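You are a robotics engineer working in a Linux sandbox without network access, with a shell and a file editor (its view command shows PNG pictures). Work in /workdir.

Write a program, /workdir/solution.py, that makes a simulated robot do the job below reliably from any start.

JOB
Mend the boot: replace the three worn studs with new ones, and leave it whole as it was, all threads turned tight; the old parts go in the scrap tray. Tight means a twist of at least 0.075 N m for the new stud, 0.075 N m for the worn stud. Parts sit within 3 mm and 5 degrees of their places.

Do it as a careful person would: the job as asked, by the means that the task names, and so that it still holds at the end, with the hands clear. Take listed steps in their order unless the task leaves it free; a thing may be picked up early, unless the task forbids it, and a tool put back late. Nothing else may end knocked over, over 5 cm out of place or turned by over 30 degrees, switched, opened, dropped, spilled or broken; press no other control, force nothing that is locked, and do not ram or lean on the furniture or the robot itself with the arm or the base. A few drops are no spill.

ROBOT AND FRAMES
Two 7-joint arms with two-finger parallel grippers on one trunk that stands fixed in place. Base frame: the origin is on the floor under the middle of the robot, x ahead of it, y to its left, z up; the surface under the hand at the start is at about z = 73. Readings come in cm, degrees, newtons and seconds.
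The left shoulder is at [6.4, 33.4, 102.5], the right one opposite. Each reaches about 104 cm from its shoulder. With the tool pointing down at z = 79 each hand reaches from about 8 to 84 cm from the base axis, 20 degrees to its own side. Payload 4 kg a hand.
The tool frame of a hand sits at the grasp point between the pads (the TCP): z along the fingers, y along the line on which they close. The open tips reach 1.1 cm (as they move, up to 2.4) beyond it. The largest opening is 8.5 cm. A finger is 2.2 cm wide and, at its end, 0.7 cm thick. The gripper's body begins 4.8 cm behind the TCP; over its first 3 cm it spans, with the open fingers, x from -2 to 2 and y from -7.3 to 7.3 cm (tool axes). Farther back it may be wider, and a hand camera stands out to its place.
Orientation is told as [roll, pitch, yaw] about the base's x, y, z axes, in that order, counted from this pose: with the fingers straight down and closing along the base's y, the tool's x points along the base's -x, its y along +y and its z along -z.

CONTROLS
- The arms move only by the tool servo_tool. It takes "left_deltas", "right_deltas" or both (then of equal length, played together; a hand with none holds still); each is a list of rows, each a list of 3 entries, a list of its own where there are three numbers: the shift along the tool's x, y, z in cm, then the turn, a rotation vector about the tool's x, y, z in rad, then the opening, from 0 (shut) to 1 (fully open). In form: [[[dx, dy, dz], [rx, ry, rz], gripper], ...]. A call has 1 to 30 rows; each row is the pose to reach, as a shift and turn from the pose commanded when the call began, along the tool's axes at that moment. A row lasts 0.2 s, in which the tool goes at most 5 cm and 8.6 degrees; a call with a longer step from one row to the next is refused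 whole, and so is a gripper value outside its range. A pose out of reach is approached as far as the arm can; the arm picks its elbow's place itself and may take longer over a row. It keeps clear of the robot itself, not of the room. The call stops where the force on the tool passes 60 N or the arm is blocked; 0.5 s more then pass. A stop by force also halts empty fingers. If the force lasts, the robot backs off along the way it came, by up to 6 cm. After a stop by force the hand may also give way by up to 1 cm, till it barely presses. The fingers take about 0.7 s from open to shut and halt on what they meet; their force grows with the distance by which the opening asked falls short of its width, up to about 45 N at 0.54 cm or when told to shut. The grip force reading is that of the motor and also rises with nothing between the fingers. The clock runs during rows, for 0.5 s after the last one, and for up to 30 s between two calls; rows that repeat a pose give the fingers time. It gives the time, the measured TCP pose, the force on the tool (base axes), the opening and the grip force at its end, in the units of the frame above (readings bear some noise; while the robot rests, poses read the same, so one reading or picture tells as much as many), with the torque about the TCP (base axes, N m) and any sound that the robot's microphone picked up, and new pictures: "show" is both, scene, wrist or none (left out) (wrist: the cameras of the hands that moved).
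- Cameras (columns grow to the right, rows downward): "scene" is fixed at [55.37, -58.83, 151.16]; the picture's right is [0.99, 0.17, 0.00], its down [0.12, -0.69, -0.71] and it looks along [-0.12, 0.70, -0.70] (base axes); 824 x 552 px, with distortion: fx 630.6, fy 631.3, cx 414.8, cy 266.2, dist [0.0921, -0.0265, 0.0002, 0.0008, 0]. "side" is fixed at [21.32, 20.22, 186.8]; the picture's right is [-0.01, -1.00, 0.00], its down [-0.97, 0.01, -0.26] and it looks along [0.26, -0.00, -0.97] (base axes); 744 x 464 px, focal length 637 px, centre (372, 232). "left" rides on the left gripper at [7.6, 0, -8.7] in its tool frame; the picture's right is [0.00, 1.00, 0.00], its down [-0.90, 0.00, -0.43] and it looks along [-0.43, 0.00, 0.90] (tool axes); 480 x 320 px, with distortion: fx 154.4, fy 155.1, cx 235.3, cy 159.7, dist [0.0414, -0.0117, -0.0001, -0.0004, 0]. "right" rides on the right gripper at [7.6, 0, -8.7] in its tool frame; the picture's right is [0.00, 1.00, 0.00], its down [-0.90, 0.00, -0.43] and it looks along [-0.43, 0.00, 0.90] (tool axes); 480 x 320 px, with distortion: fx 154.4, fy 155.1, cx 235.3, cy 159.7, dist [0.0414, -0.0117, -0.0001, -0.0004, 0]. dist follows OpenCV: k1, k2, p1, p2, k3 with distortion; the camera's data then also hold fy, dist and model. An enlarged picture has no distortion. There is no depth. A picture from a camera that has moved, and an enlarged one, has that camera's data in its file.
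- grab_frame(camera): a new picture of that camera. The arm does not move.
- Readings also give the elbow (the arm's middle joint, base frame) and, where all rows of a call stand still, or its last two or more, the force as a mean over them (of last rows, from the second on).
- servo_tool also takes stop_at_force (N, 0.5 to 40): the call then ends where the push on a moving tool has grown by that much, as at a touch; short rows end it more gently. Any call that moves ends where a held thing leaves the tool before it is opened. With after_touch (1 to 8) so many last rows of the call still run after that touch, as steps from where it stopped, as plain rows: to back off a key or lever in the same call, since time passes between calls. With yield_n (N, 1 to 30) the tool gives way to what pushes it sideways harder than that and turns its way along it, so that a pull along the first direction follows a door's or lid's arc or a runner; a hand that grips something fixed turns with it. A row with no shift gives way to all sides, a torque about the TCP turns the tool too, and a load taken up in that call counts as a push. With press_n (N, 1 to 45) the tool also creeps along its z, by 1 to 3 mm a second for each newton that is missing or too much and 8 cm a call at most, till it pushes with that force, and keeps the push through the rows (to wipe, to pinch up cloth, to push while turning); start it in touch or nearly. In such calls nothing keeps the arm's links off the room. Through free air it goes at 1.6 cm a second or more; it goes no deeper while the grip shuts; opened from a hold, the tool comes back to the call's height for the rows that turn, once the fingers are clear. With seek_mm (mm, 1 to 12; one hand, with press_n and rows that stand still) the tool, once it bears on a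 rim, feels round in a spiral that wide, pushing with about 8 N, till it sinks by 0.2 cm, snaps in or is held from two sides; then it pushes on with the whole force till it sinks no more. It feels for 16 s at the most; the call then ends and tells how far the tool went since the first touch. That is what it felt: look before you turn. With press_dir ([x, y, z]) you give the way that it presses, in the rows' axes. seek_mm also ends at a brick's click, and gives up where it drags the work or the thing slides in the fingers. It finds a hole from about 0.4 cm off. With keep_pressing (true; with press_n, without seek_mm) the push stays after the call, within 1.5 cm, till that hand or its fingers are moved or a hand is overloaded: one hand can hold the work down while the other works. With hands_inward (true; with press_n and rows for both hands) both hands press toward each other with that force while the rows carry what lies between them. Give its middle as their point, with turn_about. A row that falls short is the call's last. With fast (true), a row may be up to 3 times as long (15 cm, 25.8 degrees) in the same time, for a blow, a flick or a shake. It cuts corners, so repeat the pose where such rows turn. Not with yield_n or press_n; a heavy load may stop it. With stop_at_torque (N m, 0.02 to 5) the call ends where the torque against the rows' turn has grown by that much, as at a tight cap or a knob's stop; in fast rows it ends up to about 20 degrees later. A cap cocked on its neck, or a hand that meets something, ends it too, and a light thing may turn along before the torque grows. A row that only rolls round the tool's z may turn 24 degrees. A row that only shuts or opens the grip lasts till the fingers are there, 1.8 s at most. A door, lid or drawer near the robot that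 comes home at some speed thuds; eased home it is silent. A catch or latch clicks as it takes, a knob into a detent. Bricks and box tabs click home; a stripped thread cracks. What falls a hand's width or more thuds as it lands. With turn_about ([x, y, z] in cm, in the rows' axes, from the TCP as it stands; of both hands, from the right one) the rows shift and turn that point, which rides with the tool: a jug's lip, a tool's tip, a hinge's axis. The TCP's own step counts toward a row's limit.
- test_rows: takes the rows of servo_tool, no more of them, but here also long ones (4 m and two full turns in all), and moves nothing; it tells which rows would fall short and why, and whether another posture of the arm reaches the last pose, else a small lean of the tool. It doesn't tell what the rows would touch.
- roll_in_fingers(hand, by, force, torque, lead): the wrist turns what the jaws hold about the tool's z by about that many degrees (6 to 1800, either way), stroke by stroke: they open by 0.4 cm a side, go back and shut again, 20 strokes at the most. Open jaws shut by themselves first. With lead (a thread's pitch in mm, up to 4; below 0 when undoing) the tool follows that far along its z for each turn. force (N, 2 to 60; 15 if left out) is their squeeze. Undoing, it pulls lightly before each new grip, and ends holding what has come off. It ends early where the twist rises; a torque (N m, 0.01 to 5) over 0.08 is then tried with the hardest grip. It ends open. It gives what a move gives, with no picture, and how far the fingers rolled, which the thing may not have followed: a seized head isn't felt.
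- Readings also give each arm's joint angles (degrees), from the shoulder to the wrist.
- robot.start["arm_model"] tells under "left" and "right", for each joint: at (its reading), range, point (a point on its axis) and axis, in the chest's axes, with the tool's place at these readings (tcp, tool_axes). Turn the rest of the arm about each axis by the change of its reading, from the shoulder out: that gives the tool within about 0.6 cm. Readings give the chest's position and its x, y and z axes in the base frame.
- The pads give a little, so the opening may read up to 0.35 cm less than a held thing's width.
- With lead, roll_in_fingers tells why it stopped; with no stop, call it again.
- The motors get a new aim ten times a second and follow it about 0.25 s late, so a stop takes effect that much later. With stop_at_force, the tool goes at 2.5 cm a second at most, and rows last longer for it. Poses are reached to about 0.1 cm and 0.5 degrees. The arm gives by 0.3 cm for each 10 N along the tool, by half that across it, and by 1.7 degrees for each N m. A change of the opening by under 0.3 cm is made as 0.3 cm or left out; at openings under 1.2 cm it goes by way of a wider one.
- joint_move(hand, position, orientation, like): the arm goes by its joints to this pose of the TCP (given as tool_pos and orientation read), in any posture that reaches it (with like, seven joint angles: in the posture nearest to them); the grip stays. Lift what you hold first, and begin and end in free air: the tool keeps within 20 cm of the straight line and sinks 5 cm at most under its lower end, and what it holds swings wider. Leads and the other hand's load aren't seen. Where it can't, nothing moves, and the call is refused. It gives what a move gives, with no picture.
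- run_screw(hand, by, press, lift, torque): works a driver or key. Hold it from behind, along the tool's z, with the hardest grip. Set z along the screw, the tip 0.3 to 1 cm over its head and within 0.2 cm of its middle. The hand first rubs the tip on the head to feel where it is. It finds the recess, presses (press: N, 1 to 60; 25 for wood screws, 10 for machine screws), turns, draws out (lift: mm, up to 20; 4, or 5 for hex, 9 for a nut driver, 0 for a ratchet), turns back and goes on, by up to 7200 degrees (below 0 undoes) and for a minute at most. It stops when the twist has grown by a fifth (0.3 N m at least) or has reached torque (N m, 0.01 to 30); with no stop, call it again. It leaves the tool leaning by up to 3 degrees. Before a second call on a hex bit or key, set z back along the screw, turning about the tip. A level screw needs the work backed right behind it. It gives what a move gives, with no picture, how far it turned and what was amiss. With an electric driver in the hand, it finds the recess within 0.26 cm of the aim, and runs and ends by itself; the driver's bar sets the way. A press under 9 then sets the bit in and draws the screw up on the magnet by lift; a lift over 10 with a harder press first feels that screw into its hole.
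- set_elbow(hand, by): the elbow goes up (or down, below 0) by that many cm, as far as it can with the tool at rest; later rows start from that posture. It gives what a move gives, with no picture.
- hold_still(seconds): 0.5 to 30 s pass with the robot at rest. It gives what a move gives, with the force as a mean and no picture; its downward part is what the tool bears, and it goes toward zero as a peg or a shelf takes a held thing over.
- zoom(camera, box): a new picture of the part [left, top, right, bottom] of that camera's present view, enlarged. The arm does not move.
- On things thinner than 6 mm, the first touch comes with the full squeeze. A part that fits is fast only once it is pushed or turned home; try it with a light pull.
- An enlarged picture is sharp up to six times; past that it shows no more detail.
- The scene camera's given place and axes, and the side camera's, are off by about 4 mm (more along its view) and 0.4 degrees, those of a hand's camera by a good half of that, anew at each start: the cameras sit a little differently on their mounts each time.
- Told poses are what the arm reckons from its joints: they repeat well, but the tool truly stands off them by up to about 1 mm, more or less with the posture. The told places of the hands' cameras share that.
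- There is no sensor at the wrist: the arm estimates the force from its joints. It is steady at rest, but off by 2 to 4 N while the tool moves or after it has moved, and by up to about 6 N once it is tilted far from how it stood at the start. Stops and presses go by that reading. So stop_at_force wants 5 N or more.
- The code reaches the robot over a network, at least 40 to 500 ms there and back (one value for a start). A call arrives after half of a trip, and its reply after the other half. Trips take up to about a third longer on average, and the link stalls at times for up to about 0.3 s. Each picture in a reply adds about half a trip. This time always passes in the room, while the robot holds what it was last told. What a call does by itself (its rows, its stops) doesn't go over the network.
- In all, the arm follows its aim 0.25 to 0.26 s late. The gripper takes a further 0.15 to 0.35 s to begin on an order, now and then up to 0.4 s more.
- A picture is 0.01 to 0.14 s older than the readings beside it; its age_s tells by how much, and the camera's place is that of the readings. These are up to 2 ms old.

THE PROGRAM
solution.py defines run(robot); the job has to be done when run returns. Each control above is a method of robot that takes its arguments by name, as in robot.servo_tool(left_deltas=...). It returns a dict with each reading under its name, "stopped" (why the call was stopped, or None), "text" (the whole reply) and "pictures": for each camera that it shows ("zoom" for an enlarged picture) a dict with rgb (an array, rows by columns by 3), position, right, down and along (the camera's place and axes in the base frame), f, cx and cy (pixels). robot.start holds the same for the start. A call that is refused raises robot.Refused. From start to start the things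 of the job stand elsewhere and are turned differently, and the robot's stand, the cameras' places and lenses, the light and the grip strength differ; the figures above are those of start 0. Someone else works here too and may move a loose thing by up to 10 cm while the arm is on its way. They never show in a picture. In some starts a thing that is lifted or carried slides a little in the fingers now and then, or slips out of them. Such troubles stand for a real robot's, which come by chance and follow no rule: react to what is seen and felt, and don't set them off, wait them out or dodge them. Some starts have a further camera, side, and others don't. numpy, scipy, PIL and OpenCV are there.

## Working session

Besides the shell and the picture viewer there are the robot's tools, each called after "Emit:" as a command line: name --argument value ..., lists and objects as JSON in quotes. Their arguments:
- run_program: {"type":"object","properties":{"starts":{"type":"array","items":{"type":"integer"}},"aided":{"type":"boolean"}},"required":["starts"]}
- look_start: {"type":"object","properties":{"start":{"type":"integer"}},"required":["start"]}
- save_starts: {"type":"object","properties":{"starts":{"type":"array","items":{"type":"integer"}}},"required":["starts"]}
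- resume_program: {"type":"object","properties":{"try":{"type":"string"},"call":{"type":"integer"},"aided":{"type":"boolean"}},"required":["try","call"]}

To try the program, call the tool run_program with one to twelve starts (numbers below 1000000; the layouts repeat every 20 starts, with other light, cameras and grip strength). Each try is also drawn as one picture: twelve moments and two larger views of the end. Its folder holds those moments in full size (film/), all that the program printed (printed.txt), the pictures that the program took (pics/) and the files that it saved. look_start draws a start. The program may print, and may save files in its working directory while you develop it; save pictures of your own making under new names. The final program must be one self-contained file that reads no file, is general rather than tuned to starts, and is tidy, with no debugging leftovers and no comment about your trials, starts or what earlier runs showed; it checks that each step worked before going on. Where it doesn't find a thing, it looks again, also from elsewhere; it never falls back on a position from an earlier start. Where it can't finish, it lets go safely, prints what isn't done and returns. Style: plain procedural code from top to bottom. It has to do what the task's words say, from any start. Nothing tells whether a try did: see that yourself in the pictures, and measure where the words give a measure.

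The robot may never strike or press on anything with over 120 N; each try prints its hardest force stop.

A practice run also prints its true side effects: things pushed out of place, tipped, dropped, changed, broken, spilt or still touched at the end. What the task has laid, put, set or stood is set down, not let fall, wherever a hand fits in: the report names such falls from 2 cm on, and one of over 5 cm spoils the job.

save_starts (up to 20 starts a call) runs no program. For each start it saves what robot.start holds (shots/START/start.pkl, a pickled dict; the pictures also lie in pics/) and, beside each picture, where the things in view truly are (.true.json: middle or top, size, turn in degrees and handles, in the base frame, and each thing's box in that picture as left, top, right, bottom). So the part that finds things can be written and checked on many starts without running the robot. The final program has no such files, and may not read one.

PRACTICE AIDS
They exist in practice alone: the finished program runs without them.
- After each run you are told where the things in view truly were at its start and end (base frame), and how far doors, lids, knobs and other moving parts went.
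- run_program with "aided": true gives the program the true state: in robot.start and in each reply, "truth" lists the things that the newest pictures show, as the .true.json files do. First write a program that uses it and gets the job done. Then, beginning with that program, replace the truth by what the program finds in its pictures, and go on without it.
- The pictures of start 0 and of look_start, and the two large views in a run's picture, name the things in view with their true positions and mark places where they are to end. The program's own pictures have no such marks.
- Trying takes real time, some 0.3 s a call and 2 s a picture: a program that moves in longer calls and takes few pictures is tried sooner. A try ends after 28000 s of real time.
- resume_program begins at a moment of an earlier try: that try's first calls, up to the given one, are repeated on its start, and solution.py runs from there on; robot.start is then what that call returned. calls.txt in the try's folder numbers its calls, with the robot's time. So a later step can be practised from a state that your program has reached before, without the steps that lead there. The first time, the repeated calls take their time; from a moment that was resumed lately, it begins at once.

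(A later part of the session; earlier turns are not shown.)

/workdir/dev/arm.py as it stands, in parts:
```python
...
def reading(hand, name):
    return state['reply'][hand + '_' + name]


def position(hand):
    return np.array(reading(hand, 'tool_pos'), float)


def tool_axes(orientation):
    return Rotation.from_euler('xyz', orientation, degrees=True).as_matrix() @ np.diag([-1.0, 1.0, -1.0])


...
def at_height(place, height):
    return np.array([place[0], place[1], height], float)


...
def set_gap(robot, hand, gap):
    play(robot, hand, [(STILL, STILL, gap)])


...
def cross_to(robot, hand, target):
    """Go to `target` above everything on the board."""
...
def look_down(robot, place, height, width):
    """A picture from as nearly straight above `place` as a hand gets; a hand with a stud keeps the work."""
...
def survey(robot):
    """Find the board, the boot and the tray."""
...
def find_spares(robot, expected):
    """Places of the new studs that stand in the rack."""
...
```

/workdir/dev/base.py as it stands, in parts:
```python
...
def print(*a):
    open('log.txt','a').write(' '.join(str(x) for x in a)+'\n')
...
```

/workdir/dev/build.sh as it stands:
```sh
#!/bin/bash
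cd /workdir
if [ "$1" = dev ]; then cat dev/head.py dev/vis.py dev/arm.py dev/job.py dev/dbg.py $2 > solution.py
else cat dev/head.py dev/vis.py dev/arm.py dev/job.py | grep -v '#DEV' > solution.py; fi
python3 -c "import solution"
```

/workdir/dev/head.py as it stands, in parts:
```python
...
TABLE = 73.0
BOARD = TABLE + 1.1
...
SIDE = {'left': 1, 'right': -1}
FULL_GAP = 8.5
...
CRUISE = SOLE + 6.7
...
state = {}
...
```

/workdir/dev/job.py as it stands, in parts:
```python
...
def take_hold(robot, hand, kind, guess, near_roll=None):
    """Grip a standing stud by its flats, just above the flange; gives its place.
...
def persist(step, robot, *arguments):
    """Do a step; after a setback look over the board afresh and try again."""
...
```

Emit:
run_program --starts '[12,13,14,15,16,17,18,19,21,22,24,28]' --aided true

```text
start 12: the program ran to its end; ended at 1011 s after 438 calls; force stops 0; side effects: none; picture: runs/010_start12/film.png
truly, at the start (base frame, cm): new stud middle [60.3, -15.9, 76.5], turned -90.0 degrees; new stud middle [63.9, 14.5, 87.1], turned -90.0 degrees; new stud middle [58.8, 1.3, 87.1], turned -90.0 degrees; new stud middle [60.3, -21.4, 76.5], turned -90.0 degrees; new stud middle [60.3, -26.9, 76.5], turned -90.0 degrees; new stud middle [64.0, -3.9, 87.1], turned -90.0 degrees; worn stud middle [59.7, 14.5, 86.8], turned -90.0 degrees; worn stud middle [64.6, 1.9, 86.8], turned -90.0 degrees; worn stud middle [59.2, -4.7, 86.8], turned -90.0 degrees; scrap top [61.3, 30.1, 74.5], turned -90.0 degrees; football boot middle [61.8, 4.1, 80.3], turned -90.0 degrees; scrap tray middle [61.3, 30.1, 75.5], turned -90.0 degrees; boot studs job board middle [61.3, 4.1, 74.4], turned -90.0 degrees
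truly, at the end (base frame, cm): new stud middle [59.2, -4.8, 87.1], turned 176.0 degrees; new stud middle [63.8, 14.5, 87.1], turned -90.0 degrees; new stud middle [58.8, 1.2, 87.1], turned -90.0 degrees; new stud middle [64.5, 1.9, 87.1], turned 158.0 degrees; new stud middle [59.6, 14.4, 87.1], turned 125.0 degrees; new stud middle [64.0, -3.9, 87.1], turned -90.0 degrees; worn stud middle [60.9, 28.2, 75.3], turned 140.0 degrees; worn stud middle [61.5, 32.2, 75.3], turned -150.0 degrees; worn stud middle [62.9, 26.5, 75.3], turned -150.0 degrees; scrap top [61.3, 30.1, 74.5], turned -90.0 degrees
Done.

start 13: the program ran to its end; ended at 946 s after 363 calls; force stops 0; side effects: none; picture: runs/010_start13/film.png
truly, at the start (base frame, cm): new stud middle [50.3, -15.9, 76.5], turned -90.0 degrees; new stud middle [53.9, 14.5, 87.1], turned -90.0 degrees; new stud middle [48.8, 1.3, 87.1], turned -90.0 degrees; new stud middle [50.3, -21.4, 76.5], turned -90.0 degrees; new stud middle [50.3, -26.9, 76.5], turned -90.0 degrees; new stud middle [54.0, -3.9, 87.1], turned -90.0 degrees; worn stud middle [49.7, 14.5, 86.8], turned -90.0 degrees; worn stud middle [54.6, 1.9, 86.8], turned -90.0 degrees; worn stud middle [49.2, -4.7, 86.8], turned -90.0 degrees; scrap top [51.3, 30.1, 74.5], turned -90.0 degrees; scrap tray middle [51.3, 30.1, 75.5], turned -90.0 degrees; football boot middle [51.8, 4.1, 80.3], turned -90.0 degrees; boot studs job board middle [51.3, 4.1, 74.4], turned -90.0 degrees; boot stud leaflet middle [83.7, 20.4, 86.3], turned -104.0 degrees
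truly, at the end (base frame, cm): new stud middle [49.1, -4.7, 87.1], turned -169.0 degrees; new stud middle [53.8, 14.5, 87.1], turned -90.0 degrees; new stud middle [48.7, 1.3, 87.1], turned -90.0 degrees; new stud middle [54.5, 1.9, 87.1], turned -175.0 degrees; new stud middle [49.6, 14.5, 87.1], turned -171.0 degrees; new stud middle [53.9, -3.9, 87.1], turned -90.0 degrees; worn stud middle [51.4, 28.2, 75.3], turned -149.0 degrees; worn stud middle [50.0, 32.2, 75.3], turned -151.0 degrees; worn stud middle [53.3, 30.8, 75.3], turned -149.0 degrees; scrap top [51.3, 30.1, 74.5], turned -90.0 degrees; scrap tray middle [51.3, 30.1, 75.5], turned -90.0 degrees
Done.

start 14: the program ran to its end; ended at 1192 s after 405 calls; force stops 0; side effects: none; picture: runs/010_start14/film.png
truly, at the start (base frame, cm): new stud middle [60.3, -5.9, 76.5], turned -90.0 degrees; new stud middle [63.9, 24.5, 87.1], turned -90.0 degrees; new stud middle [58.8, 11.3, 87.1], turned -90.0 degrees; new stud middle [60.3, -11.4, 76.5], turned -90.0 degrees; new stud middle [60.3, -16.9, 76.5], turned -90.0 degrees; new stud middle [64.0, 6.1, 87.1], turned -90.0 degrees; worn stud middle [59.7, 24.5, 86.8], turned -90.0 degrees; worn stud middle [64.6, 11.9, 86.8], turned -90.0 degrees; worn stud middle [59.2, 5.3, 86.8], turned -90.0 degrees; scrap top [61.3, 40.1, 74.5], turned -90.0 degrees; football boot middle [61.8, 14.1, 80.3], turned -90.0 degrees; boot studs job board middle [61.3, 14.1, 74.4], turned -90.0 degrees
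truly, at the end (base frame, cm): new stud middle [64.5, 11.7, 87.1], turned 124.0 degrees; new stud middle [64.0, 24.3, 87.1], turned -91.0 degrees; new stud middle [58.7, 11.2, 87.1], turned -91.0 degrees; new stud middle [59.0, 5.2, 87.1], turned 172.0 degrees; new stud middle [59.8, 24.4, 87.1], turned 136.0 degrees; new stud middle [63.8, 5.9, 87.1], turned -91.0 degrees; worn stud middle [61.6, 38.1, 75.3], turned 90.0 degrees; worn stud middle [60.7, 42.2, 75.3], turned -149.0 degrees; worn stud middle [63.3, 40.7, 75.3], turned -150.0 degrees; scrap top [61.3, 40.1, 74.5], turned -90.0 degrees
Done.

start 15: the program ran to its end; ended at 981 s after 385 calls; force stops 0; side effects: none; picture: runs/010_start15/film.png
truly, at the start (base frame, cm): new stud middle [55.3, -20.9, 76.5], turned -90.0 degrees; new stud middle [58.9, 9.5, 87.1], turned -90.0 degrees; new stud middle [53.8, -3.7, 87.1], turned -90.0 degrees; new stud middle [55.3, -26.4, 76.5], turned -90.0 degrees; new stud middle [55.3, -31.9, 76.5], turned -90.0 degrees; new stud middle [59.0, -8.9, 87.1], turned -90.0 degrees; worn stud middle [54.7, 9.5, 86.8], turned -90.0 degrees; worn stud middle [59.6, -3.1, 86.8], turned -90.0 degrees; worn stud middle [54.2, -9.7, 86.8], turned -90.0 degrees; scrap top [56.3, 25.1, 74.5], turned -90.0 degrees; football boot middle [56.8, -0.9, 80.3], turned -90.0 degrees; scrap tray middle [56.3, 25.1, 75.5], turned -90.0 degrees; boot studs job board middle [56.3, -0.9, 74.4], turned -90.0 degrees
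truly, at the end (base frame, cm): new stud middle [54.2, -9.7, 87.1], turned 177.0 degrees; new stud middle [59.0, 9.5, 87.1], turned -90.0 degrees; new stud middle [53.8, -3.7, 87.1], turned -90.0 degrees; new stud middle [59.6, -3.1, 87.1], turned 178.0 degrees; new stud middle [54.8, 9.5, 87.1], turned -178.0 degrees; new stud middle [59.0, -8.9, 87.1], turned -90.0 degrees; worn stud middle [56.2, 23.2, 75.3], turned -150.0 degrees; worn stud middle [56.8, 27.2, 75.3], turned -150.0 degrees; worn stud middle [54.4, 25.4, 75.3], turned -150.0 degrees; scrap top [56.4, 25.1, 74.5], turned -90.0 degrees; scrap tray middle [56.4, 25.1, 75.5], turned -90.0 degrees
Done.

start 16: the program ran to its end; ended at 284 s after 126 calls; force stops 0; side effects: none; picture: runs/010_start16/film.png
truly, at the start (base frame, cm): new stud middle [55.3, -20.9, 76.5], turned -90.0 degrees; new stud middle [58.9, 9.5, 87.1], turned -90.0 degrees; new stud middle [53.8, -3.7, 87.1], turned -90.0 degrees; new stud middle [55.3, -26.4, 76.5], turned -90.0 degrees; new stud middle [55.3, -31.9, 76.5], turned -90.0 degrees; new stud middle [59.0, -8.9, 87.1], turned -90.0 degrees; worn stud middle [54.7, 9.5, 86.8], turned -90.0 degrees; worn stud middle [59.6, -3.1, 86.8], turned -90.0 degrees; worn stud middle [54.2, -9.7, 86.8], turned -90.0 degrees; scrap top [56.3, 25.1, 74.5], turned -90.0 degrees; football boot middle [56.8, -0.9, 80.3], turned -90.0 degrees
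truly, at the end (base frame, cm): new stud middle [55.3, -20.9, 76.5], turned -90.0 degrees; new stud middle [58.9, 9.5, 87.1], turned -90.0 degrees; new stud middle [53.8, -3.6, 87.1], turned -90.0 degrees; new stud middle [55.3, -26.4, 76.5], turned -90.0 degrees; new stud middle [55.3, -31.9, 76.5], turned -90.0 degrees; new stud middle [59.0, -8.9, 87.1], turned -90.0 degrees; worn stud middle [56.5, 23.3, 75.3], turned -150.0 degrees; worn stud middle [55.7, 27.3, 75.3], turned -149.0 degrees; worn stud middle [54.2, -9.6, 86.8], turned -90.0 degrees; scrap top [56.3, 25.1, 74.5], turned -90.0 degrees; scrap tray middle [56.3, 25.1, 75.5], turned -90.0 degrees
Setback: no worn stud where it was seen.
Setback: no worn stud where it was seen.
Setback: no worn stud where it was seen.
Setback: no worn stud where it was seen.
Not done: no worn stud where it was seen.

start 17: the program ran to its end; ended at 968 s after 378 calls; force stops 0; side effects: none; picture: runs/010_start17/film.png
truly, at the start (base frame, cm): new stud middle [55.3, -15.9, 76.5], turned -90.0 degrees; new stud middle [58.9, 14.5, 87.1], turned -90.0 degrees; new stud middle [53.8, 1.3, 87.1], turned -90.0 degrees; new stud middle [55.3, -21.4, 76.5], turned -90.0 degrees; new stud middle [55.3, -26.9, 76.5], turned -90.0 degrees; new stud middle [59.0, -3.9, 87.1], turned -90.0 degrees; worn stud middle [54.7, 14.5, 86.8], turned -90.0 degrees; worn stud middle [59.6, 1.9, 86.8], turned -90.0 degrees; worn stud middle [54.2, -4.7, 86.8], turned -90.0 degrees; scrap top [56.3, 30.1, 74.5], turned -90.0 degrees; football boot middle [56.8, 4.1, 80.3], turned -90.0 degrees; scrap tray middle [56.3, 30.1, 75.5], turned -90.0 degrees; boot studs job board middle [56.3, 4.1,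 74.4], turned -90.0 degrees
truly, at the end (base frame, cm): new stud middle [54.2, -4.7, 87.1], turned -173.0 degrees; new stud middle [58.8, 14.5, 87.1], turned -90.0 degrees; new stud middle [53.7, 1.3, 87.1], turned -90.0 degrees; new stud middle [59.5, 1.9, 87.1], turned 174.0 degrees; new stud middle [54.6, 14.5, 87.1], turned 177.0 degrees; new stud middle [59.0, -3.9, 87.1], turned -90.0 degrees; worn stud middle [56.0, 28.2, 75.3], turned 150.0 degrees; worn stud middle [57.2, 32.5, 75.3], turned -153.0 degrees; worn stud middle [54.3, 30.7, 75.3], turned -150.0 degrees; scrap top [56.3, 30.1, 74.5], turned -90.0 degrees; scrap tray middle [56.3, 30.1, 75.5], turned -90.0 degrees
Done.

start 18: the program ran to its end; ended at 1086 s after 463 calls; force stops 0; side effects: none; picture: runs/010_start18/film.png
truly, at the start (base frame, cm): new stud middle [60.3, -10.9, 76.5], turned -90.0 degrees; new stud middle [63.9, 19.5, 87.1], turned -90.0 degrees; new stud middle [58.8, 6.3, 87.1], turned -90.0 degrees; new stud middle [60.3, -16.4, 76.5], turned -90.0 degrees; new stud middle [60.3, -21.9, 76.5], turned -90.0 degrees; new stud middle [64.0, 1.1, 87.1], turned -90.0 degrees; worn stud middle [59.7, 19.5, 86.8], turned -90.0 degrees; worn stud middle [64.6, 6.9, 86.8], turned -90.0 degrees; worn stud middle [59.2, 0.3, 86.8], turned -90.0 degrees; scrap top [61.3, 35.1, 74.5], turned -90.0 degrees; football boot middle [61.8, 9.1, 80.3], turned -90.0 degrees; scrap tray middle [61.3, 35.1, 75.5], turned -90.0 degrees; boot studs job board middle [61.3, 9.1, 74.4], turned -90.0 degrees
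truly, at the end (base frame, cm): new stud middle [59.2, 0.2, 87.1], turned 175.0 degrees; new stud middle [64.0, 19.4, 87.1], turned -90.0 degrees; new stud middle [58.9, 6.2, 87.1], turned -90.0 degrees; new stud middle [59.8, 19.4, 87.1], turned 132.0 degrees; new stud middle [64.7, 6.8, 87.1], turned 137.0 degrees; new stud middle [64.0, 1.0, 87.1], turned -90.0 degrees; worn stud middle [61.4, 32.9, 75.3], turned 151.0 degrees; worn stud middle [60.7, 36.8, 75.3], turned -150.0 degrees; worn stud middle [63.3, 35.3, 75.3], turned -149.0 degrees; scrap top [61.3, 35.1, 74.5], turned -90.0 degrees
Done.

start 19: the program ran to its end; ended at 897 s after 386 calls; force stops 0; side effects: none; picture: runs/010_start19/film.png
truly, at the start (base frame, cm): new stud middle [50.3, -25.9, 76.5], turned -90.0 degrees; new stud middle [53.9, 4.5, 87.1], turned -90.0 degrees; new stud middle [48.8, -8.7, 87.1], turned -90.0 degrees; new stud middle [50.3, -31.4, 76.5], turned -90.0 degrees; new stud middle [50.3, -36.9, 76.5], turned -90.0 degrees; new stud middle [54.0, -13.9, 87.1], turned -90.0 degrees; worn stud middle [49.7, 4.5, 86.8], turned -90.0 degrees; worn stud middle [54.6, -8.1, 86.8], turned -90.0 degrees; worn stud middle [49.2, -14.7, 86.8], turned -90.0 degrees; scrap top [51.3, 20.1, 74.5], turned -90.0 degrees; football boot middle [51.8, -5.9, 80.3], turned -90.0 degrees; scrap tray middle [51.3, 20.1, 75.5], turned -90.0 degrees; boot studs job board middle [51.3, -5.9, 74.4], turned -90.0 degrees
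truly, at the end (base frame, cm): new stud middle [49.3, -14.6, 87.1], turned -173.0 degrees; new stud middle [53.8, 4.7, 87.1], turned -90.0 degrees; new stud middle [48.8, -8.6, 87.1], turned -90.0 degrees; new stud middle [49.6, 4.6, 87.1], turned -162.0 degrees; new stud middle [54.6, -7.9, 87.1], turned -179.0 degrees; new stud middle [54.0, -13.7, 87.1], turned -90.0 degrees; worn stud middle [51.1, 18.1, 75.3], turned -150.0 degrees; worn stud middle [51.9, 22.1, 75.3], turned -149.0 degrees; worn stud middle [49.3, 20.5, 75.3], turned -149.0 degrees; scrap top [51.2, 20.1, 74.5], turned -90.0 degrees; scrap tray middle [51.2, 20.1, 75.5], turned -90.0 degrees
Done.

start 21: the program ran to its end; ended at 986 s after 366 calls; force stops 0; side effects: none; picture: runs/010_start21/film.png
truly, at the start (base frame, cm): new stud middle [40.3, -20.9, 76.5], turned -90.0 degrees; new stud middle [43.9, 9.5, 87.1], turned -90.0 degrees; new stud middle [38.8, -3.7, 87.1], turned -90.0 degrees; new stud middle [40.3, -26.4, 76.5], turned -90.0 degrees; new stud middle [40.3, -31.9, 76.5], turned -90.0 degrees; new stud middle [44.0, -8.9, 87.1], turned -90.0 degrees; worn stud middle [39.7, 9.5, 86.8], turned -90.0 degrees; worn stud middle [44.6, -3.1, 86.8], turned -90.0 degrees; worn stud middle [39.2, -9.7, 86.8], turned -90.0 degrees; scrap top [41.3, 25.1, 74.5], turned -90.0 degrees; football boot middle [41.8, -0.9, 80.3], turned -90.0 degrees; scrap tray middle [41.3, 25.1, 75.5], turned -90.0 degrees; boot studs job board middle [41.3, -0.9, 74.4], turned -90.0 degrees; boot stud leaflet middle [74.6, 25.0, 86.3], turned -74.0 degrees
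truly, at the end (base frame, cm): new stud middle [39.2, -9.7, 87.1], turned 133.0 degrees; new stud middle [44.0, 9.5, 87.1], turned -90.0 degrees; new stud middle [38.8, -3.7, 87.1], turned -90.0 degrees; new stud middle [44.6, -3.1, 87.1], turned 133.0 degrees; new stud middle [39.8, 9.5, 87.1], turned 149.0 degrees; new stud middle [44.0, -8.9, 87.1], turned -90.0 degrees; worn stud middle [41.2, 23.3, 75.3], turned -148.0 degrees; worn stud middle [42.4, 27.5, 75.3], turned -144.0 degrees; worn stud middle [39.4, 26.0, 75.3], turned -148.0 degrees; scrap top [41.3, 25.1, 74.5], turned -90.0 degrees; scrap tray middle [41.3, 25.1, 75.5], turned -90.0 degrees
Done.

start 22: the program ran to its end; ended at 916 s after 378 calls; force stops 0; side effects: none; picture: runs/010_start22/film.png
truly, at the start (base frame, cm): new stud middle [40.3, -15.9, 76.5], turned -90.0 degrees; new stud middle [43.9, 14.5, 87.1], turned -90.0 degrees; new stud middle [38.8, 1.3, 87.1], turned -90.0 degrees; new stud middle [40.3, -21.4, 76.5], turned -90.0 degrees; new stud middle [40.3, -26.9, 76.5], turned -90.0 degrees; new stud middle [44.0, -3.9, 87.1], turned -90.0 degrees; worn stud middle [39.7, 14.5, 86.8], turned -90.0 degrees; worn stud middle [44.6, 1.9, 86.8], turned -90.0 degrees; worn stud middle [39.2, -4.7, 86.8], turned -90.0 degrees; scrap top [41.3, 30.1, 74.5], turned -90.0 degrees; football boot middle [41.8, 4.1, 80.3], turned -90.0 degrees; scrap tray middle [41.3, 30.1, 75.5], turned -90.0 degrees; boot studs job board middle [41.3, 4.1, 74.4], turned -90.0 degrees
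truly, at the end (base frame, cm): new stud middle [39.3, -4.6, 87.1], turned -164.0 degrees; new stud middle [44.0, 14.6, 87.1], turned -90.0 degrees; new stud middle [38.9, 1.4, 87.1], turned -90.0 degrees; new stud middle [44.7, 2.0, 87.1], turned -158.0 degrees; new stud middle [39.8, 14.6, 87.1], turned -161.0 degrees; new stud middle [44.1, -3.8, 87.1], turned -90.0 degrees; worn stud middle [41.0, 28.1, 75.3], turned -153.0 degrees; worn stud middle [41.8, 32.2, 75.3], turned -149.0 degrees; worn stud middle [43.0, 26.2, 75.3], turned -149.0 degrees; scrap top [41.3, 30.1, 74.5], turned -90.0 degrees; scrap tray middle [41.3, 30.1, 75.5], turned -90.0 degrees
Done.

start 24: the program ran to its end; ended at 1007 s after 400 calls; force stops 0; side effects: none; picture: runs/010_start24/film.png
truly, at the start (base frame, cm): new stud middle [55.3, -10.9, 76.5], turned -90.0 degrees; new stud middle [58.9, 19.5, 87.1], turned -90.0 degrees; new stud middle [53.8, 6.3, 87.1], turned -90.0 degrees; new stud middle [55.3, -16.4, 76.5], turned -90.0 degrees; new stud middle [55.3, -21.9, 76.5], turned -90.0 degrees; new stud middle [59.0, 1.1, 87.1], turned -90.0 degrees; worn stud middle [54.7, 19.5, 86.8], turned -90.0 degrees; worn stud middle [59.6, 6.9, 86.8], turned -90.0 degrees; worn stud middle [54.2, 0.3, 86.8], turned -90.0 degrees; scrap top [56.3, 35.1, 74.5], turned -90.0 degrees; football boot middle [56.8, 9.1, 80.3], turned -90.0 degrees; scrap tray middle [56.3, 35.1, 75.5], turned -90.0 degrees; boot studs job board middle [56.3, 9.1, 74.4], turned -90.0 degrees
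truly, at the end (base frame, cm): new stud middle [55.0, 19.5, 87.1], turned -50.0 degrees; new stud middle [59.2, 19.5, 87.1], turned -91.0 degrees; new stud middle [53.9, 6.3, 87.1], turned -91.0 degrees; new stud middle [54.2, 0.3, 87.1], turned -171.0 degrees; new stud middle [59.7, 6.9, 87.1], turned 172.0 degrees; new stud middle [59.0, 1.1, 87.1], turned -91.0 degrees; worn stud middle [56.6, 32.7, 75.3], turned 91.0 degrees; worn stud middle [56.1, 36.8, 75.3], turned -150.0 degrees; worn stud middle [58.6, 35.0, 75.3], turned -149.0 degrees; scrap top [56.5, 35.1, 74.5], turned -90.0 degrees; scrap tray middle [56.5, 35.1, 75.5], turned -90.0 degrees
Setback: the fingers missed the flats of the new stud.
Done.

start 28: the program ran to its end; ended at 1116 s after 440 calls; force stops 0; side effects: none; picture: runs/010_start28/film.png
truly, at the start (base frame, cm): new stud middle [60.3, -15.9, 76.5], turned -90.0 degrees; new stud middle [63.9, 14.5, 87.1], turned -90.0 degrees; new stud middle [58.8, 1.3, 87.1], turned -90.0 degrees; new stud middle [60.3, -21.4, 76.5], turned -90.0 degrees; new stud middle [60.3, -26.9, 76.5], turned -90.0 degrees; new stud middle [64.0, -3.9, 87.1], turned -90.0 degrees; worn stud middle [59.7, 14.5, 86.8], turned -90.0 degrees; worn stud middle [64.6, 1.9, 86.8], turned -90.0 degrees; worn stud middle [59.2, -4.7, 86.8], turned -90.0 degrees; scrap top [61.3, 30.1, 74.5], turned -90.0 degrees; football boot middle [61.8, 4.1, 80.3], turned -90.0 degrees; scrap tray middle [61.3, 30.1, 75.5], turned -90.0 degrees
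truly, at the end (base frame, cm): new stud middle [59.1, -4.6, 87.1], turned 177.0 degrees; new stud middle [63.7, 14.6, 87.1], turned -90.0 degrees; new stud middle [58.6, 1.4, 87.1], turned -90.0 degrees; new stud middle [64.4, 2.0, 87.1], turned 160.0 degrees; new stud middle [59.5, 14.6, 87.1], turned 127.0 degrees; new stud middle [63.9, -3.8, 87.1], turned -90.0 degrees; worn stud middle [61.3, 28.1, 75.3], turned 151.0 degrees; worn stud middle [60.2, 32.7, 75.3], turned -149.0 degrees; worn stud middle [63.0, 30.8, 75.3], turned -149.0 degrees; scrap top [61.3, 30.1, 74.5], turned -90.0 degrees
Setback: something is in the way in the tray.
Done.
```

```bash
cd /workdir; for s in 12 13 14 15 17 18 19 21 22 24 28; do echo "== $s"; grep -E "fingers rolled|TRUTH rolled" runs/010_start$s/log.txt | grep -v "^\['time" | sed -E "s/.*(STOP .{20}).*rolled: ([-0-9.]+)', 'strokes: ([0-9]+).*/S\2\/\3/; s/.*rolled: ([-0-9.]+)', 'strokes: ([0-9]+).*/N\1\/\2/; s/TRUTH rolled.*87\.([0-9])\], ([-0-9.]+).*foot.*/(\1 \2)/" | tr '\n' ' '; echo; done; grep -h "^\['time" runs/010_start12/log.txt | head -1; grep -c unwind runs/010_*/log.txt | tr '\n' ' '; grep -h -o "heard: [a-z ,]*" runs/010_*/log.txt | sort | uniq -c
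```

```text
== 12
S303.0/4 (1 126.0) ['stopped', 'text', 'time_s', 'chest position', 'chest axes', 'fingers rolled', 'strokes', 'truth', 'pictures'] S2.0/2 (1 125.0) ['stopped', 'text', 'time_s', 'chest position', 'chest axes', 'fingers rolled', 'strokes', 'truth', 'pictures'] S313.0/4 (1 158.0) ['stopped', 'text', 'time_s', 'chest position', 'chest axes', 'fingers rolled', 'strokes', 'truth', 'pictures'] S1.0/2 (1 158.0) ['stopped', 'text', 'time_s', 'chest position', 'chest axes', 'fingers rolled', 'strokes', 'truth', 'pictures'] S293.0/4 (1 176.0) ['stopped', 'text', 'time_s', 'chest position', 'chest axes', 'fingers rolled', 'strokes', 'truth', 'pictures'] S1.0/2 (1 176.0) ['stopped', 'text', 'time_s', 'chest position', 'chest axes', 'fingers rolled', 'strokes', 'truth', 'pictures'] 
== 13
S270.0/3 (1 -170.0) ['stopped', 'text', 'time_s', 'chest position', 'chest axes', 'fingers rolled', 'strokes', 'truth', 'pictures'] S10.0/2 (1 -171.0) ['stopped', 'text', 'time_s', 'chest position', 'chest axes', 'fingers rolled', 'strokes', 'truth', 'pictures'] S801.0/6 (1 -175.0) ['stopped', 'text', 'time_s', 'chest position', 'chest axes', 'fingers rolled', 'strokes', 'truth', 'pictures'] S1.0/2 (1 -175.0) ['stopped', 'text', 'time_s', 'chest position', 'chest axes', 'fingers rolled', 'strokes', 'truth', 'pictures'] S310.0/4 (1 -169.0) ['stopped', 'text', 'time_s', 'chest position', 'chest axes', 'fingers rolled', 'strokes', 'truth', 'pictures'] S1.0/2 (1 -169.0) ['stopped', 'text', 'time_s', 'chest position', 'chest axes', 'fingers rolled', 'strokes', 'truth', 'pictures'] 
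== 14
S730.0/6 (1 125.0) ['stopped', 'text', 'time_s', 'chest position', 'chest axes', 'fingers rolled', 'strokes', 'truth', 'pictures'] S2.0/2 (1 125.0) ['stopped', 'text', 'time_s', 'chest position', 'chest axes', 'fingers rolled', 'strokes', 'truth', 'pictures'] S862.0/7 (1 136.0) ['stopped', 'text', 'time_s', 'chest position', 'chest axes', 'fingers rolled', 'strokes', 'truth', 'pictures'] S58.0/4 (1 136.0) ['stopped', 'text', 'time_s', 'chest position', 'chest axes', 'fingers rolled', 'strokes', 'truth', 'pictures'] S1.0/2 (1 136.0) ['stopped', 'text', 'time_s', 'chest position', 'chest axes', 'fingers rolled', 'strokes', 'truth', 'pictures'] N900.0/6 (2 -93.0) ['stopped', 'text', 'time_s', 'chest position', 'chest axes', 'fingers rolled', 'strokes', 'truth', 'pictures'] S455.0/5 (1 172.0) ['stopped', 'text', 'time_s', 'chest position', 'chest axes', 'fingers rolled', 'strokes', 'truth', 'pictures'] S2.0/2 (1 172.0) ['stopped', 'text', 'time_s', 'chest position', 'chest axes', 'fingers rolled', 'strokes', 'truth', 'pictures'] 
== 15
S310.0/4 (1 -179.0) ['stopped', 'text', 'time_s', 'chest position', 'chest axes', 'fingers rolled', 'strokes', 'truth', 'pictures'] S0.0/2 (1 -179.0) ['stopped', 'text', 'time_s', 'chest position', 'chest axes', 'fingers rolled', 'strokes', 'truth', 'pictures'] S309.0/4 (1 178.0) ['stopped', 'text', 'time_s', 'chest position', 'chest axes', 'fingers rolled', 'strokes', 'truth', 'pictures'] S1.0/2 (1 178.0) ['stopped', 'text', 'time_s', 'chest position', 'chest axes', 'fingers rolled', 'strokes', 'truth', 'pictures'] S605.0/5 (1 177.0) ['stopped', 'text', 'time_s', 'chest position', 'chest axes', 'fingers rolled', 'strokes', 'truth', 'pictures'] S2.0/2 (1 177.0) ['stopped', 'text', 'time_s', 'chest position', 'chest axes', 'fingers rolled',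 'strokes', 'truth', 'pictures'] 
== 17
S312.0/4 (1 176.0) ['stopped', 'text', 'time_s', 'chest position', 'chest axes', 'fingers rolled', 'strokes', 'truth', 'pictures'] S1.0/2 (1 177.0) ['stopped', 'text', 'time_s', 'chest position', 'chest axes', 'fingers rolled', 'strokes', 'truth', 'pictures'] S310.0/4 (1 174.0) ['stopped', 'text', 'time_s', 'chest position', 'chest axes', 'fingers rolled', 'strokes', 'truth', 'pictures'] S1.0/2 (1 174.0) ['stopped', 'text', 'time_s', 'chest position', 'chest axes', 'fingers rolled', 'strokes', 'truth', 'pictures'] S313.0/4 (1 -173.0) ['stopped', 'text', 'time_s', 'chest position', 'chest axes', 'fingers rolled', 'strokes', 'truth', 'pictures'] S1.0/2 (1 -173.0) ['stopped', 'text', 'time_s', 'chest position', 'chest axes', 'fingers rolled', 'strokes', 'truth', 'pictures'] 
== 18
S309.0/4 (1 137.0) ['stopped', 'text', 'time_s', 'chest position', 'chest axes', 'fingers rolled', 'strokes', 'truth', 'pictures'] S1.0/2 (1 137.0) ['stopped', 'text', 'time_s', 'chest position', 'chest axes', 'fingers rolled', 'strokes', 'truth', 'pictures'] S303.0/4 (1 132.0) ['stopped', 'text', 'time_s', 'chest position', 'chest axes', 'fingers rolled', 'strokes', 'truth', 'pictures'] S1.0/2 (1 132.0) ['stopped', 'text', 'time_s', 'chest position', 'chest axes', 'fingers rolled', 'strokes', 'truth', 'pictures'] S299.0/4 (1 175.0) ['stopped', 'text', 'time_s', 'chest position', 'chest axes', 'fingers rolled', 'strokes', 'truth', 'pictures'] S1.0/2 (1 175.0) ['stopped', 'text', 'time_s', 'chest position', 'chest axes', 'fingers rolled', 'strokes', 'truth', 'pictures'] 
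== 19
S313.0/4 (1 -162.0) ['stopped', 'text', 'time_s', 'chest position', 'chest axes', 'fingers rolled', 'strokes', 'truth', 'pictures'] S1.0/2 (1 -162.0) ['stopped', 'text', 'time_s', 'chest position', 'chest axes', 'fingers rolled', 'strokes', 'truth', 'pictures'] S313.0/4 (1 -179.0) ['stopped', 'text', 'time_s', 'chest position', 'chest axes', 'fingers rolled', 'strokes', 'truth', 'pictures'] S2.0/2 (1 -179.0) ['stopped', 'text', 'time_s', 'chest position', 'chest axes', 'fingers rolled', 'strokes', 'truth', 'pictures'] S270.0/3 (1 -172.0) ['stopped', 'text', 'time_s', 'chest position', 'chest axes', 'fingers rolled', 'strokes', 'truth', 'pictures'] S11.0/2 (1 -173.0) ['stopped', 'text', 'time_s', 'chest position', 'chest axes', 'fingers rolled', 'strokes', 'truth', 'pictures'] 
== 21
S851.0/7 (1 149.0) ['stopped', 'text', 'time_s', 'chest position', 'chest axes', 'fingers rolled', 'strokes', 'truth', 'pictures'] S2.0/2 (1 149.0) ['stopped', 'text', 'time_s', 'chest position', 'chest axes', 'fingers rolled', 'strokes', 'truth', 'pictures'] S311.0/4 (1 133.0) ['stopped', 'text', 'time_s', 'chest position', 'chest axes', 'fingers rolled', 'strokes', 'truth', 'pictures'] S1.0/2 (1 133.0) ['stopped', 'text', 'time_s', 'chest position', 'chest axes', 'fingers rolled', 'strokes', 'truth', 'pictures'] S311.0/4 (1 133.0) ['stopped', 'text', 'time_s', 'chest position', 'chest axes', 'fingers rolled', 'strokes', 'truth', 'pictures'] S0.0/2 (1 133.0) ['stopped', 'text', 'time_s', 'chest position', 'chest axes', 'fingers rolled', 'strokes', 'truth', 'pictures'] 
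== 22
S292.0/4 (1 -161.0) ['stopped', 'text', 'time_s', 'chest position', 'chest axes', 'fingers rolled', 'strokes', 'truth', 'pictures'] S1.0/2 (1 -161.0) ['stopped', 'text', 'time_s', 'chest position', 'chest axes', 'fingers rolled', 'strokes', 'truth', 'pictures'] S311.0/4 (1 -158.0) ['stopped', 'text', 'time_s', 'chest position', 'chest axes', 'fingers rolled', 'strokes', 'truth', 'pictures'] S1.0/2 (1 -158.0) ['stopped', 'text', 'time_s', 'chest position', 'chest axes', 'fingers rolled', 'strokes', 'truth', 'pictures'] S270.0/3 (1 -163.0) ['stopped', 'text', 'time_s', 'chest position', 'chest axes', 'fingers rolled', 'strokes', 'truth', 'pictures'] S11.0/2 (1 -164.0) ['stopped', 'text', 'time_s', 'chest position', 'chest axes', 'fingers rolled', 'strokes', 'truth', 'pictures'] 
== 24
S503.0/5 (1 -50.0) ['stopped', 'text', 'time_s', 'chest position', 'chest axes', 'fingers rolled', 'strokes', 'truth', 'pictures'] S1.0/2 (1 -50.0) ['stopped', 'text', 'time_s', 'chest position', 'chest axes', 'fingers rolled', 'strokes', 'truth', 'pictures'] S311.0/4 (1 172.0) ['stopped', 'text', 'time_s', 'chest position', 'chest axes', 'fingers rolled', 'strokes', 'truth', 'pictures'] S1.0/2 (1 172.0) ['stopped', 'text', 'time_s', 'chest position', 'chest axes', 'fingers rolled', 'strokes', 'truth', 'pictures'] S303.0/4 (1 -171.0) ['stopped', 'text', 'time_s', 'chest position', 'chest axes', 'fingers rolled', 'strokes', 'truth', 'pictures'] S1.0/2 (1 -171.0) ['stopped', 'text', 'time_s', 'chest position', 'chest axes', 'fingers rolled', 'strokes', 'truth', 'pictures'] 
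== 28
S303.0/4 (1 127.0) ['stopped', 'text', 'time_s', 'chest position', 'chest axes', 'fingers rolled', 'strokes', 'truth', 'pictures'] S1.0/2 (1 127.0) ['stopped', 'text', 'time_s', 'chest position', 'chest axes', 'fingers rolled', 'strokes', 'truth', 'pictures'] S313.0/4 (1 160.0) ['stopped', 'text', 'time_s', 'chest position', 'chest axes', 'fingers rolled', 'strokes', 'truth', 'pictures'] S2.0/2 (1 160.0) ['stopped', 'text', 'time_s', 'chest position', 'chest axes', 'fingers rolled', 'strokes', 'truth', 'pictures'] S293.0/4 (1 177.0) ['stopped', 'text', 'time_s', 'chest position', 'chest axes', 'fingers rolled', 'strokes', 'truth', 'pictures'] S2.0/2 (1 177.0) ['stopped', 'text', 'time_s', 'chest position', 'chest axes', 'fingers rolled', 'strokes', 'truth', 'pictures'] 
runs/010_start12/log.txt:0 runs/010_start13/log.txt:0 runs/010_start14/log.txt:0 runs/010_start15/log.txt:0 runs/010_start16/log.txt:0 runs/010_start17/log.txt:0 runs/010_start18/log.txt:3 runs/010_start19/log.txt:3 runs/010_start21/log.txt:0 runs/010_start22/log.txt:0 runs/010_start24/log.txt:0 runs/010_start28/log.txt:3 
```

```bash
cd /workdir; grep -E "^(spots|quality|located|SETBACK|layout)" runs/010_start16/log.txt | cut -c1-200 | head -14; echo; grep -B14 -A1 SETBACK runs/010_start24/log.txt | cut -c1-230| sed 's/, .foot.*//'; echo; grep -B6 -A1 SETBACK runs/010_start28/log.txt | cut -c1-230
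```

```text
layout {'boot': [57.0, -1.4, 84.5], 'tray': [56.6, 24.8, 76.0]}
spots worn [([54.5, -9.7], 0.59), ([59.7, -3.2], 0.58), ([55.3, 9.0], 0.51), ([59.9, 11.2], 0.17), ([53.5, 11.2], 0.13), ([44.5, 1.3], 0.13)]
located worn [54.8   9.47 86.42] 0.77 0.85 0 0
spots worn [([54.4, -9.6], 0.61), ([59.7, -3.2], 0.6), ([55.2, 9.0], 0.36), ([53.9, 10.9], 0.24), ([59.9, 11.2], 0.18)]
located worn [59.67 -3.13 86.41] 0.81 0.85 0 0
spots worn [([59.7, -3.2], 0.64), ([54.4, -9.7], 0.61), ([55.2, 9.1], 0.36), ([54.1, 10.8], 0.24), ([59.9, 11.3], 0.23)]
quality worn 0.4704575538635254
SETBACK no worn stud where it was seen
layout {'boot': [57.0, -0.9, 84.5], 'tray': [56.5, 24.9, 76.0]}
spots worn [([59.6, -3.2], 0.62), ([54.4, -9.7], 0.6), ([55.2, 9.0], 0.35), ([54.2, 10.9], 0.22), ([59.6, 11.1], 0.19), ([44.2, 1.4], 0.15)]
quality worn 0.4899809956550598
SETBACK no worn stud where it was seen
layout {'boot': [57.1, -0.8, 84.5], 'tray': [56.5, 24.9, 76.0]}
spots worn [([59.7, -3.1], 0.61), ([54.4, -9.6], 0.61), ([55.3, 9.0], 0.35), ([54.3, 11.0], 0.25), ([44.3, 1.4], 0.18), ([59.9, 11.3], 0.17)]

  596.5 r set_gap<take_hold [55.27, -22.18, 93.33] [0.2, -0.1, -95.9] F [-0.6, -2.4, 0.1] M -0.13 gap 0.0 30.9 J [7, 32, -8, 84, 5, 63, 67]  
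  597.5 r travel<cross_to [55.2, -22.32, 93.24] [0.1, 0.4, -95.9] F [-0.8, -0.7, 2.8] M -0.05 gap 0.0 31.2 J [6, 32, -8, 84, 4, 63, 68]  
  601.0 r spin<face [55.18, -22.3, 93.15] [-0.3, -0.3, 86.8] F [-1.0, 0.3, 2.5] M -0.08 gap 0.0 30.6 J [51, 53, 82, 86, -53, 85, -62]  
  602.5 r travel<locate [55.05, -22.26, 85.01] [0.3, -0.2, 86.9] F [-1.5, -1.1, 2.4] M -0.03 gap 0.0 30.9 J [50, 59, 77, 92, -59, 77, -58]  
  606.2 r spin<locate [55.16, -22.24, 85.03] [-0.3, -0.3, -93.2] F [-0.1, -2.4, 2.3] M -0.08 gap 0.0 30.7 J [-17, 50, -53, 89, 43, 63, 39]  
located new [ 55.24 -21.96  76.97] 0.86 0.84 2 0
  609.9 r spin<face [55.16, -22.15, 84.99] [0.1, 0.1, 91.1] F [0.4, -1.9, 2.0] M -0.03 gap 0.0 31.0 J [51, 59, 76, 92, -58, 77, -54]  
  611.0 r travel<take_hold [55.22, -22.01, 82.27] [0.2, 0.1, 91.2] F [0.3, -3.4, 2.8] M 0.02 gap 0.0 30.6 J [50, 61, 74, 93, -60, 74, -53]  
  613.8 r travel<feel_down [55.24, -21.93, 80.78] [0.1, 0.1, 91.2] F [-0.6, 0.0, 1.5] M -0.12 gap 0.0 31.0 J [50, 62, 72, 94, -62, 72, -53] STOP stopped in row 10 (right hand): the force on the tool changed by as much as 
  615.5 r take_hold<pick_spare [55.24, -21.97, 81.23] [0.1, 0.1, 91.2] F [-1.3, -1.8, 2.3] M -0.03 gap 2.61 0.1 J [50, 61, 73, 94, -61, 73, -53]  
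  617.3 r travel<take_hold [55.22, -21.99, 79.35] [0.1, 0.1, 91.2] F [0.4, -1.3, 3.0] M 0.06 gap 2.61 0.0 J [49, 63, 71, 94, -63, 71, -52]  
  618.8 r set_gap<take_hold [55.22, -21.98, 79.36] [0.1, 0.1, 91.2] F [0.4, -1.6, 2.9] M 0.06 gap 1.17 42.2 J [49, 63, 71, 94, -63, 71, -52]  
TRUTH held [('new ', [55.2, -21.9, 76.5], -90.0, 0), ('foot', [56.9, 9.1, 80.3], -91.0, 0)]
  620.5 r set_gap<take_hold [55.22, -21.98, 79.36] [0.1, 0.1, 91.2] F [0.4, -1.4, 3.2] M 0.07 gap 2.61 0.1 J [49, 63, 71, 94, -63, 71, -52]  
SETBACK the fingers missed the flats of the new stud
  622.2 r travel<rise [55.19, -22.02, 93.21] [-0.1, -0.5, 91.2] F [0.4, -0.1, 0.9] M 0.07 gap 2.61 0.2 J [51, 52, 80, 86, -52, 84, -59]  

  406.5 l travel<cross_to [61.04, 30.66, 93.37] [-0.1, 0.0, -104.8] F [0.0, -0.6, -1.9] M -0.22 gap 1.4 42.5 J [29, 45, 53, 74, -35, 77, -51]  
  407.7 l spin<face [61.02, 30.65, 93.29] [0.0, 0.2, -89.0] F [-1.6, 0.6, -1.1] M -0.12 gap 1.4 42.4 J [33, 49, 64, 75, -44, 81, -62]  
tray 147.47000000000003 [61.10537766 29.82458322 75.5       ]
  409.2 l travel<lay_in_tray [62.91, 30.85, 93.21] [0.0, 0.1, -89.1] F [0.3, 2.1, 0.3] M -0.15 gap 1.4 42.8 J [30, 51, 63, 70, -44, 83, -63]  
  410.8 l travel<lay_in_tray [62.87, 30.75, 81.57] [0.1, -0.3, -89.1] F [-0.5, 2.4, -2.3] M -0.07 gap 1.4 42.7 J [30, 59, 59, 79, -51, 70, -57]  
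  412.7 l travel<feel_down [62.91, 30.69, 80.81] [0.1, -0.3, -89.1] F [-1.2, 1.7, -1.6] M -0.17 gap 1.4 43.2 J [30, 59, 58, 79, -52, 69, -57] STOP stopped in row 6 (left hand): the force on the tool changed by as much as w 
SETBACK something is in the way in the tray
  414.5 l travel<rise [62.88, 30.75, 93.21] [0.0, 0.2, -89.1] F [0.4, 0.6, 0.5] M -0.16 gap 1.4 43.0 J [30, 51, 63, 70, -44, 83, -63]  
```

```bash
cd /workdir
cat > dev/x_drop.py <<'E'


def run(robot):
    import pickle
    state.update(reply=robot.start, arms=robot.start['arm_model'], out=set(SIDE))
    for hand in SIDE:
        axes, camera = tool_axes(reading(hand, 'orientation')), dict(robot.start['pictures'][hand])
        camera['position'] = camera['position'] - position(hand)
        camera.update({name: axes.T @ camera[name] for name in ('position', 'right', 'down', 'along')})
        state['camera', hand], state['gap', hand] = camera, FULL_GAP
    rng = np.random.default_rng(int(abs(position('left')[0]) * 1000))
    D = []
    def keep(tag, pic, **kw):
        p = dict(pic); p['png'] = cv2.imencode('.png', p.pop('rgb'))[1]; D.append(dict(tag=tag, pic=p, **kw))
    def sweep(tag):
        for dy in (-25, 0, 25):
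            p = look_down(robot, at_height(state['boot'] + [0, dy, 0], BOARD), TABLE + 33, np.inf)
            h = list(state['out'])[0]
            keep(tag, p)
            for box in ([0, 0, 240, 160], [240, 0, 480, 160], [120, 20, 360, 180]):
                keep(tag + 'tile', robot.zoom(camera=h, box=box)['pictures']['zoom'])
    survey(robot)
    sweep('before')
    def drop(hand, p):
        cross_to(robot, hand, at_height(p, CRUISE))
        set_gap(robot, hand, 3.0)
    b = state['boot'].copy()
    hand = persist(take_out_worn, robot, 3)
    drop(hand, b + [rng.uniform(-2, 2), rng.uniform(5, 28), 0])
    for k in range(3):
        spares = find_spares(robot, 3 - k)
        spares = [s for s in spares if abs(s[0] - b[0] + 1.5) < 1.2]
        if not spares: break
        try:
            take_hold(robot, 'right', 'new', spares[0])
        except Setback:
            continue
        drop('right', b + [rng.uniform(-4, 2), [rng.uniform(-25, -15), rng.uniform(-10, -3), rng.uniform(-10, 0)][k], 0])
    sweep('after')
    T = {}
    for cam in ('scene', 'left', 'right'):
        for t in robot.grab_frame(camera=cam)['truth']:
            T[t['name'], tuple(t.get('centre', ()))] = t
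    T = list(T.values())
    for t in T:
        if t['name'].endswith('stud') and (t['tilt'] > 2 or t['centre'][2] < 76.2):
            print(t['name'], (np.array(t['centre']) - at_height(b, 0)).round(1), t['yaw'], t['tilt'])
            P = np.array(t['centre'])
            if P[2] < 70 or abs(P[0] - b[0]) > 20: continue
            try:
                keep('far', look_down(robot, P, TABLE + 24, 80), P=P, t=t)
            except Setback:
                pass
    pickle.dump((D, T), open('data.pkl', 'wb'))
E
dev/build.sh dev dev/x_drop.py && echo ok
```

```text
ok
```

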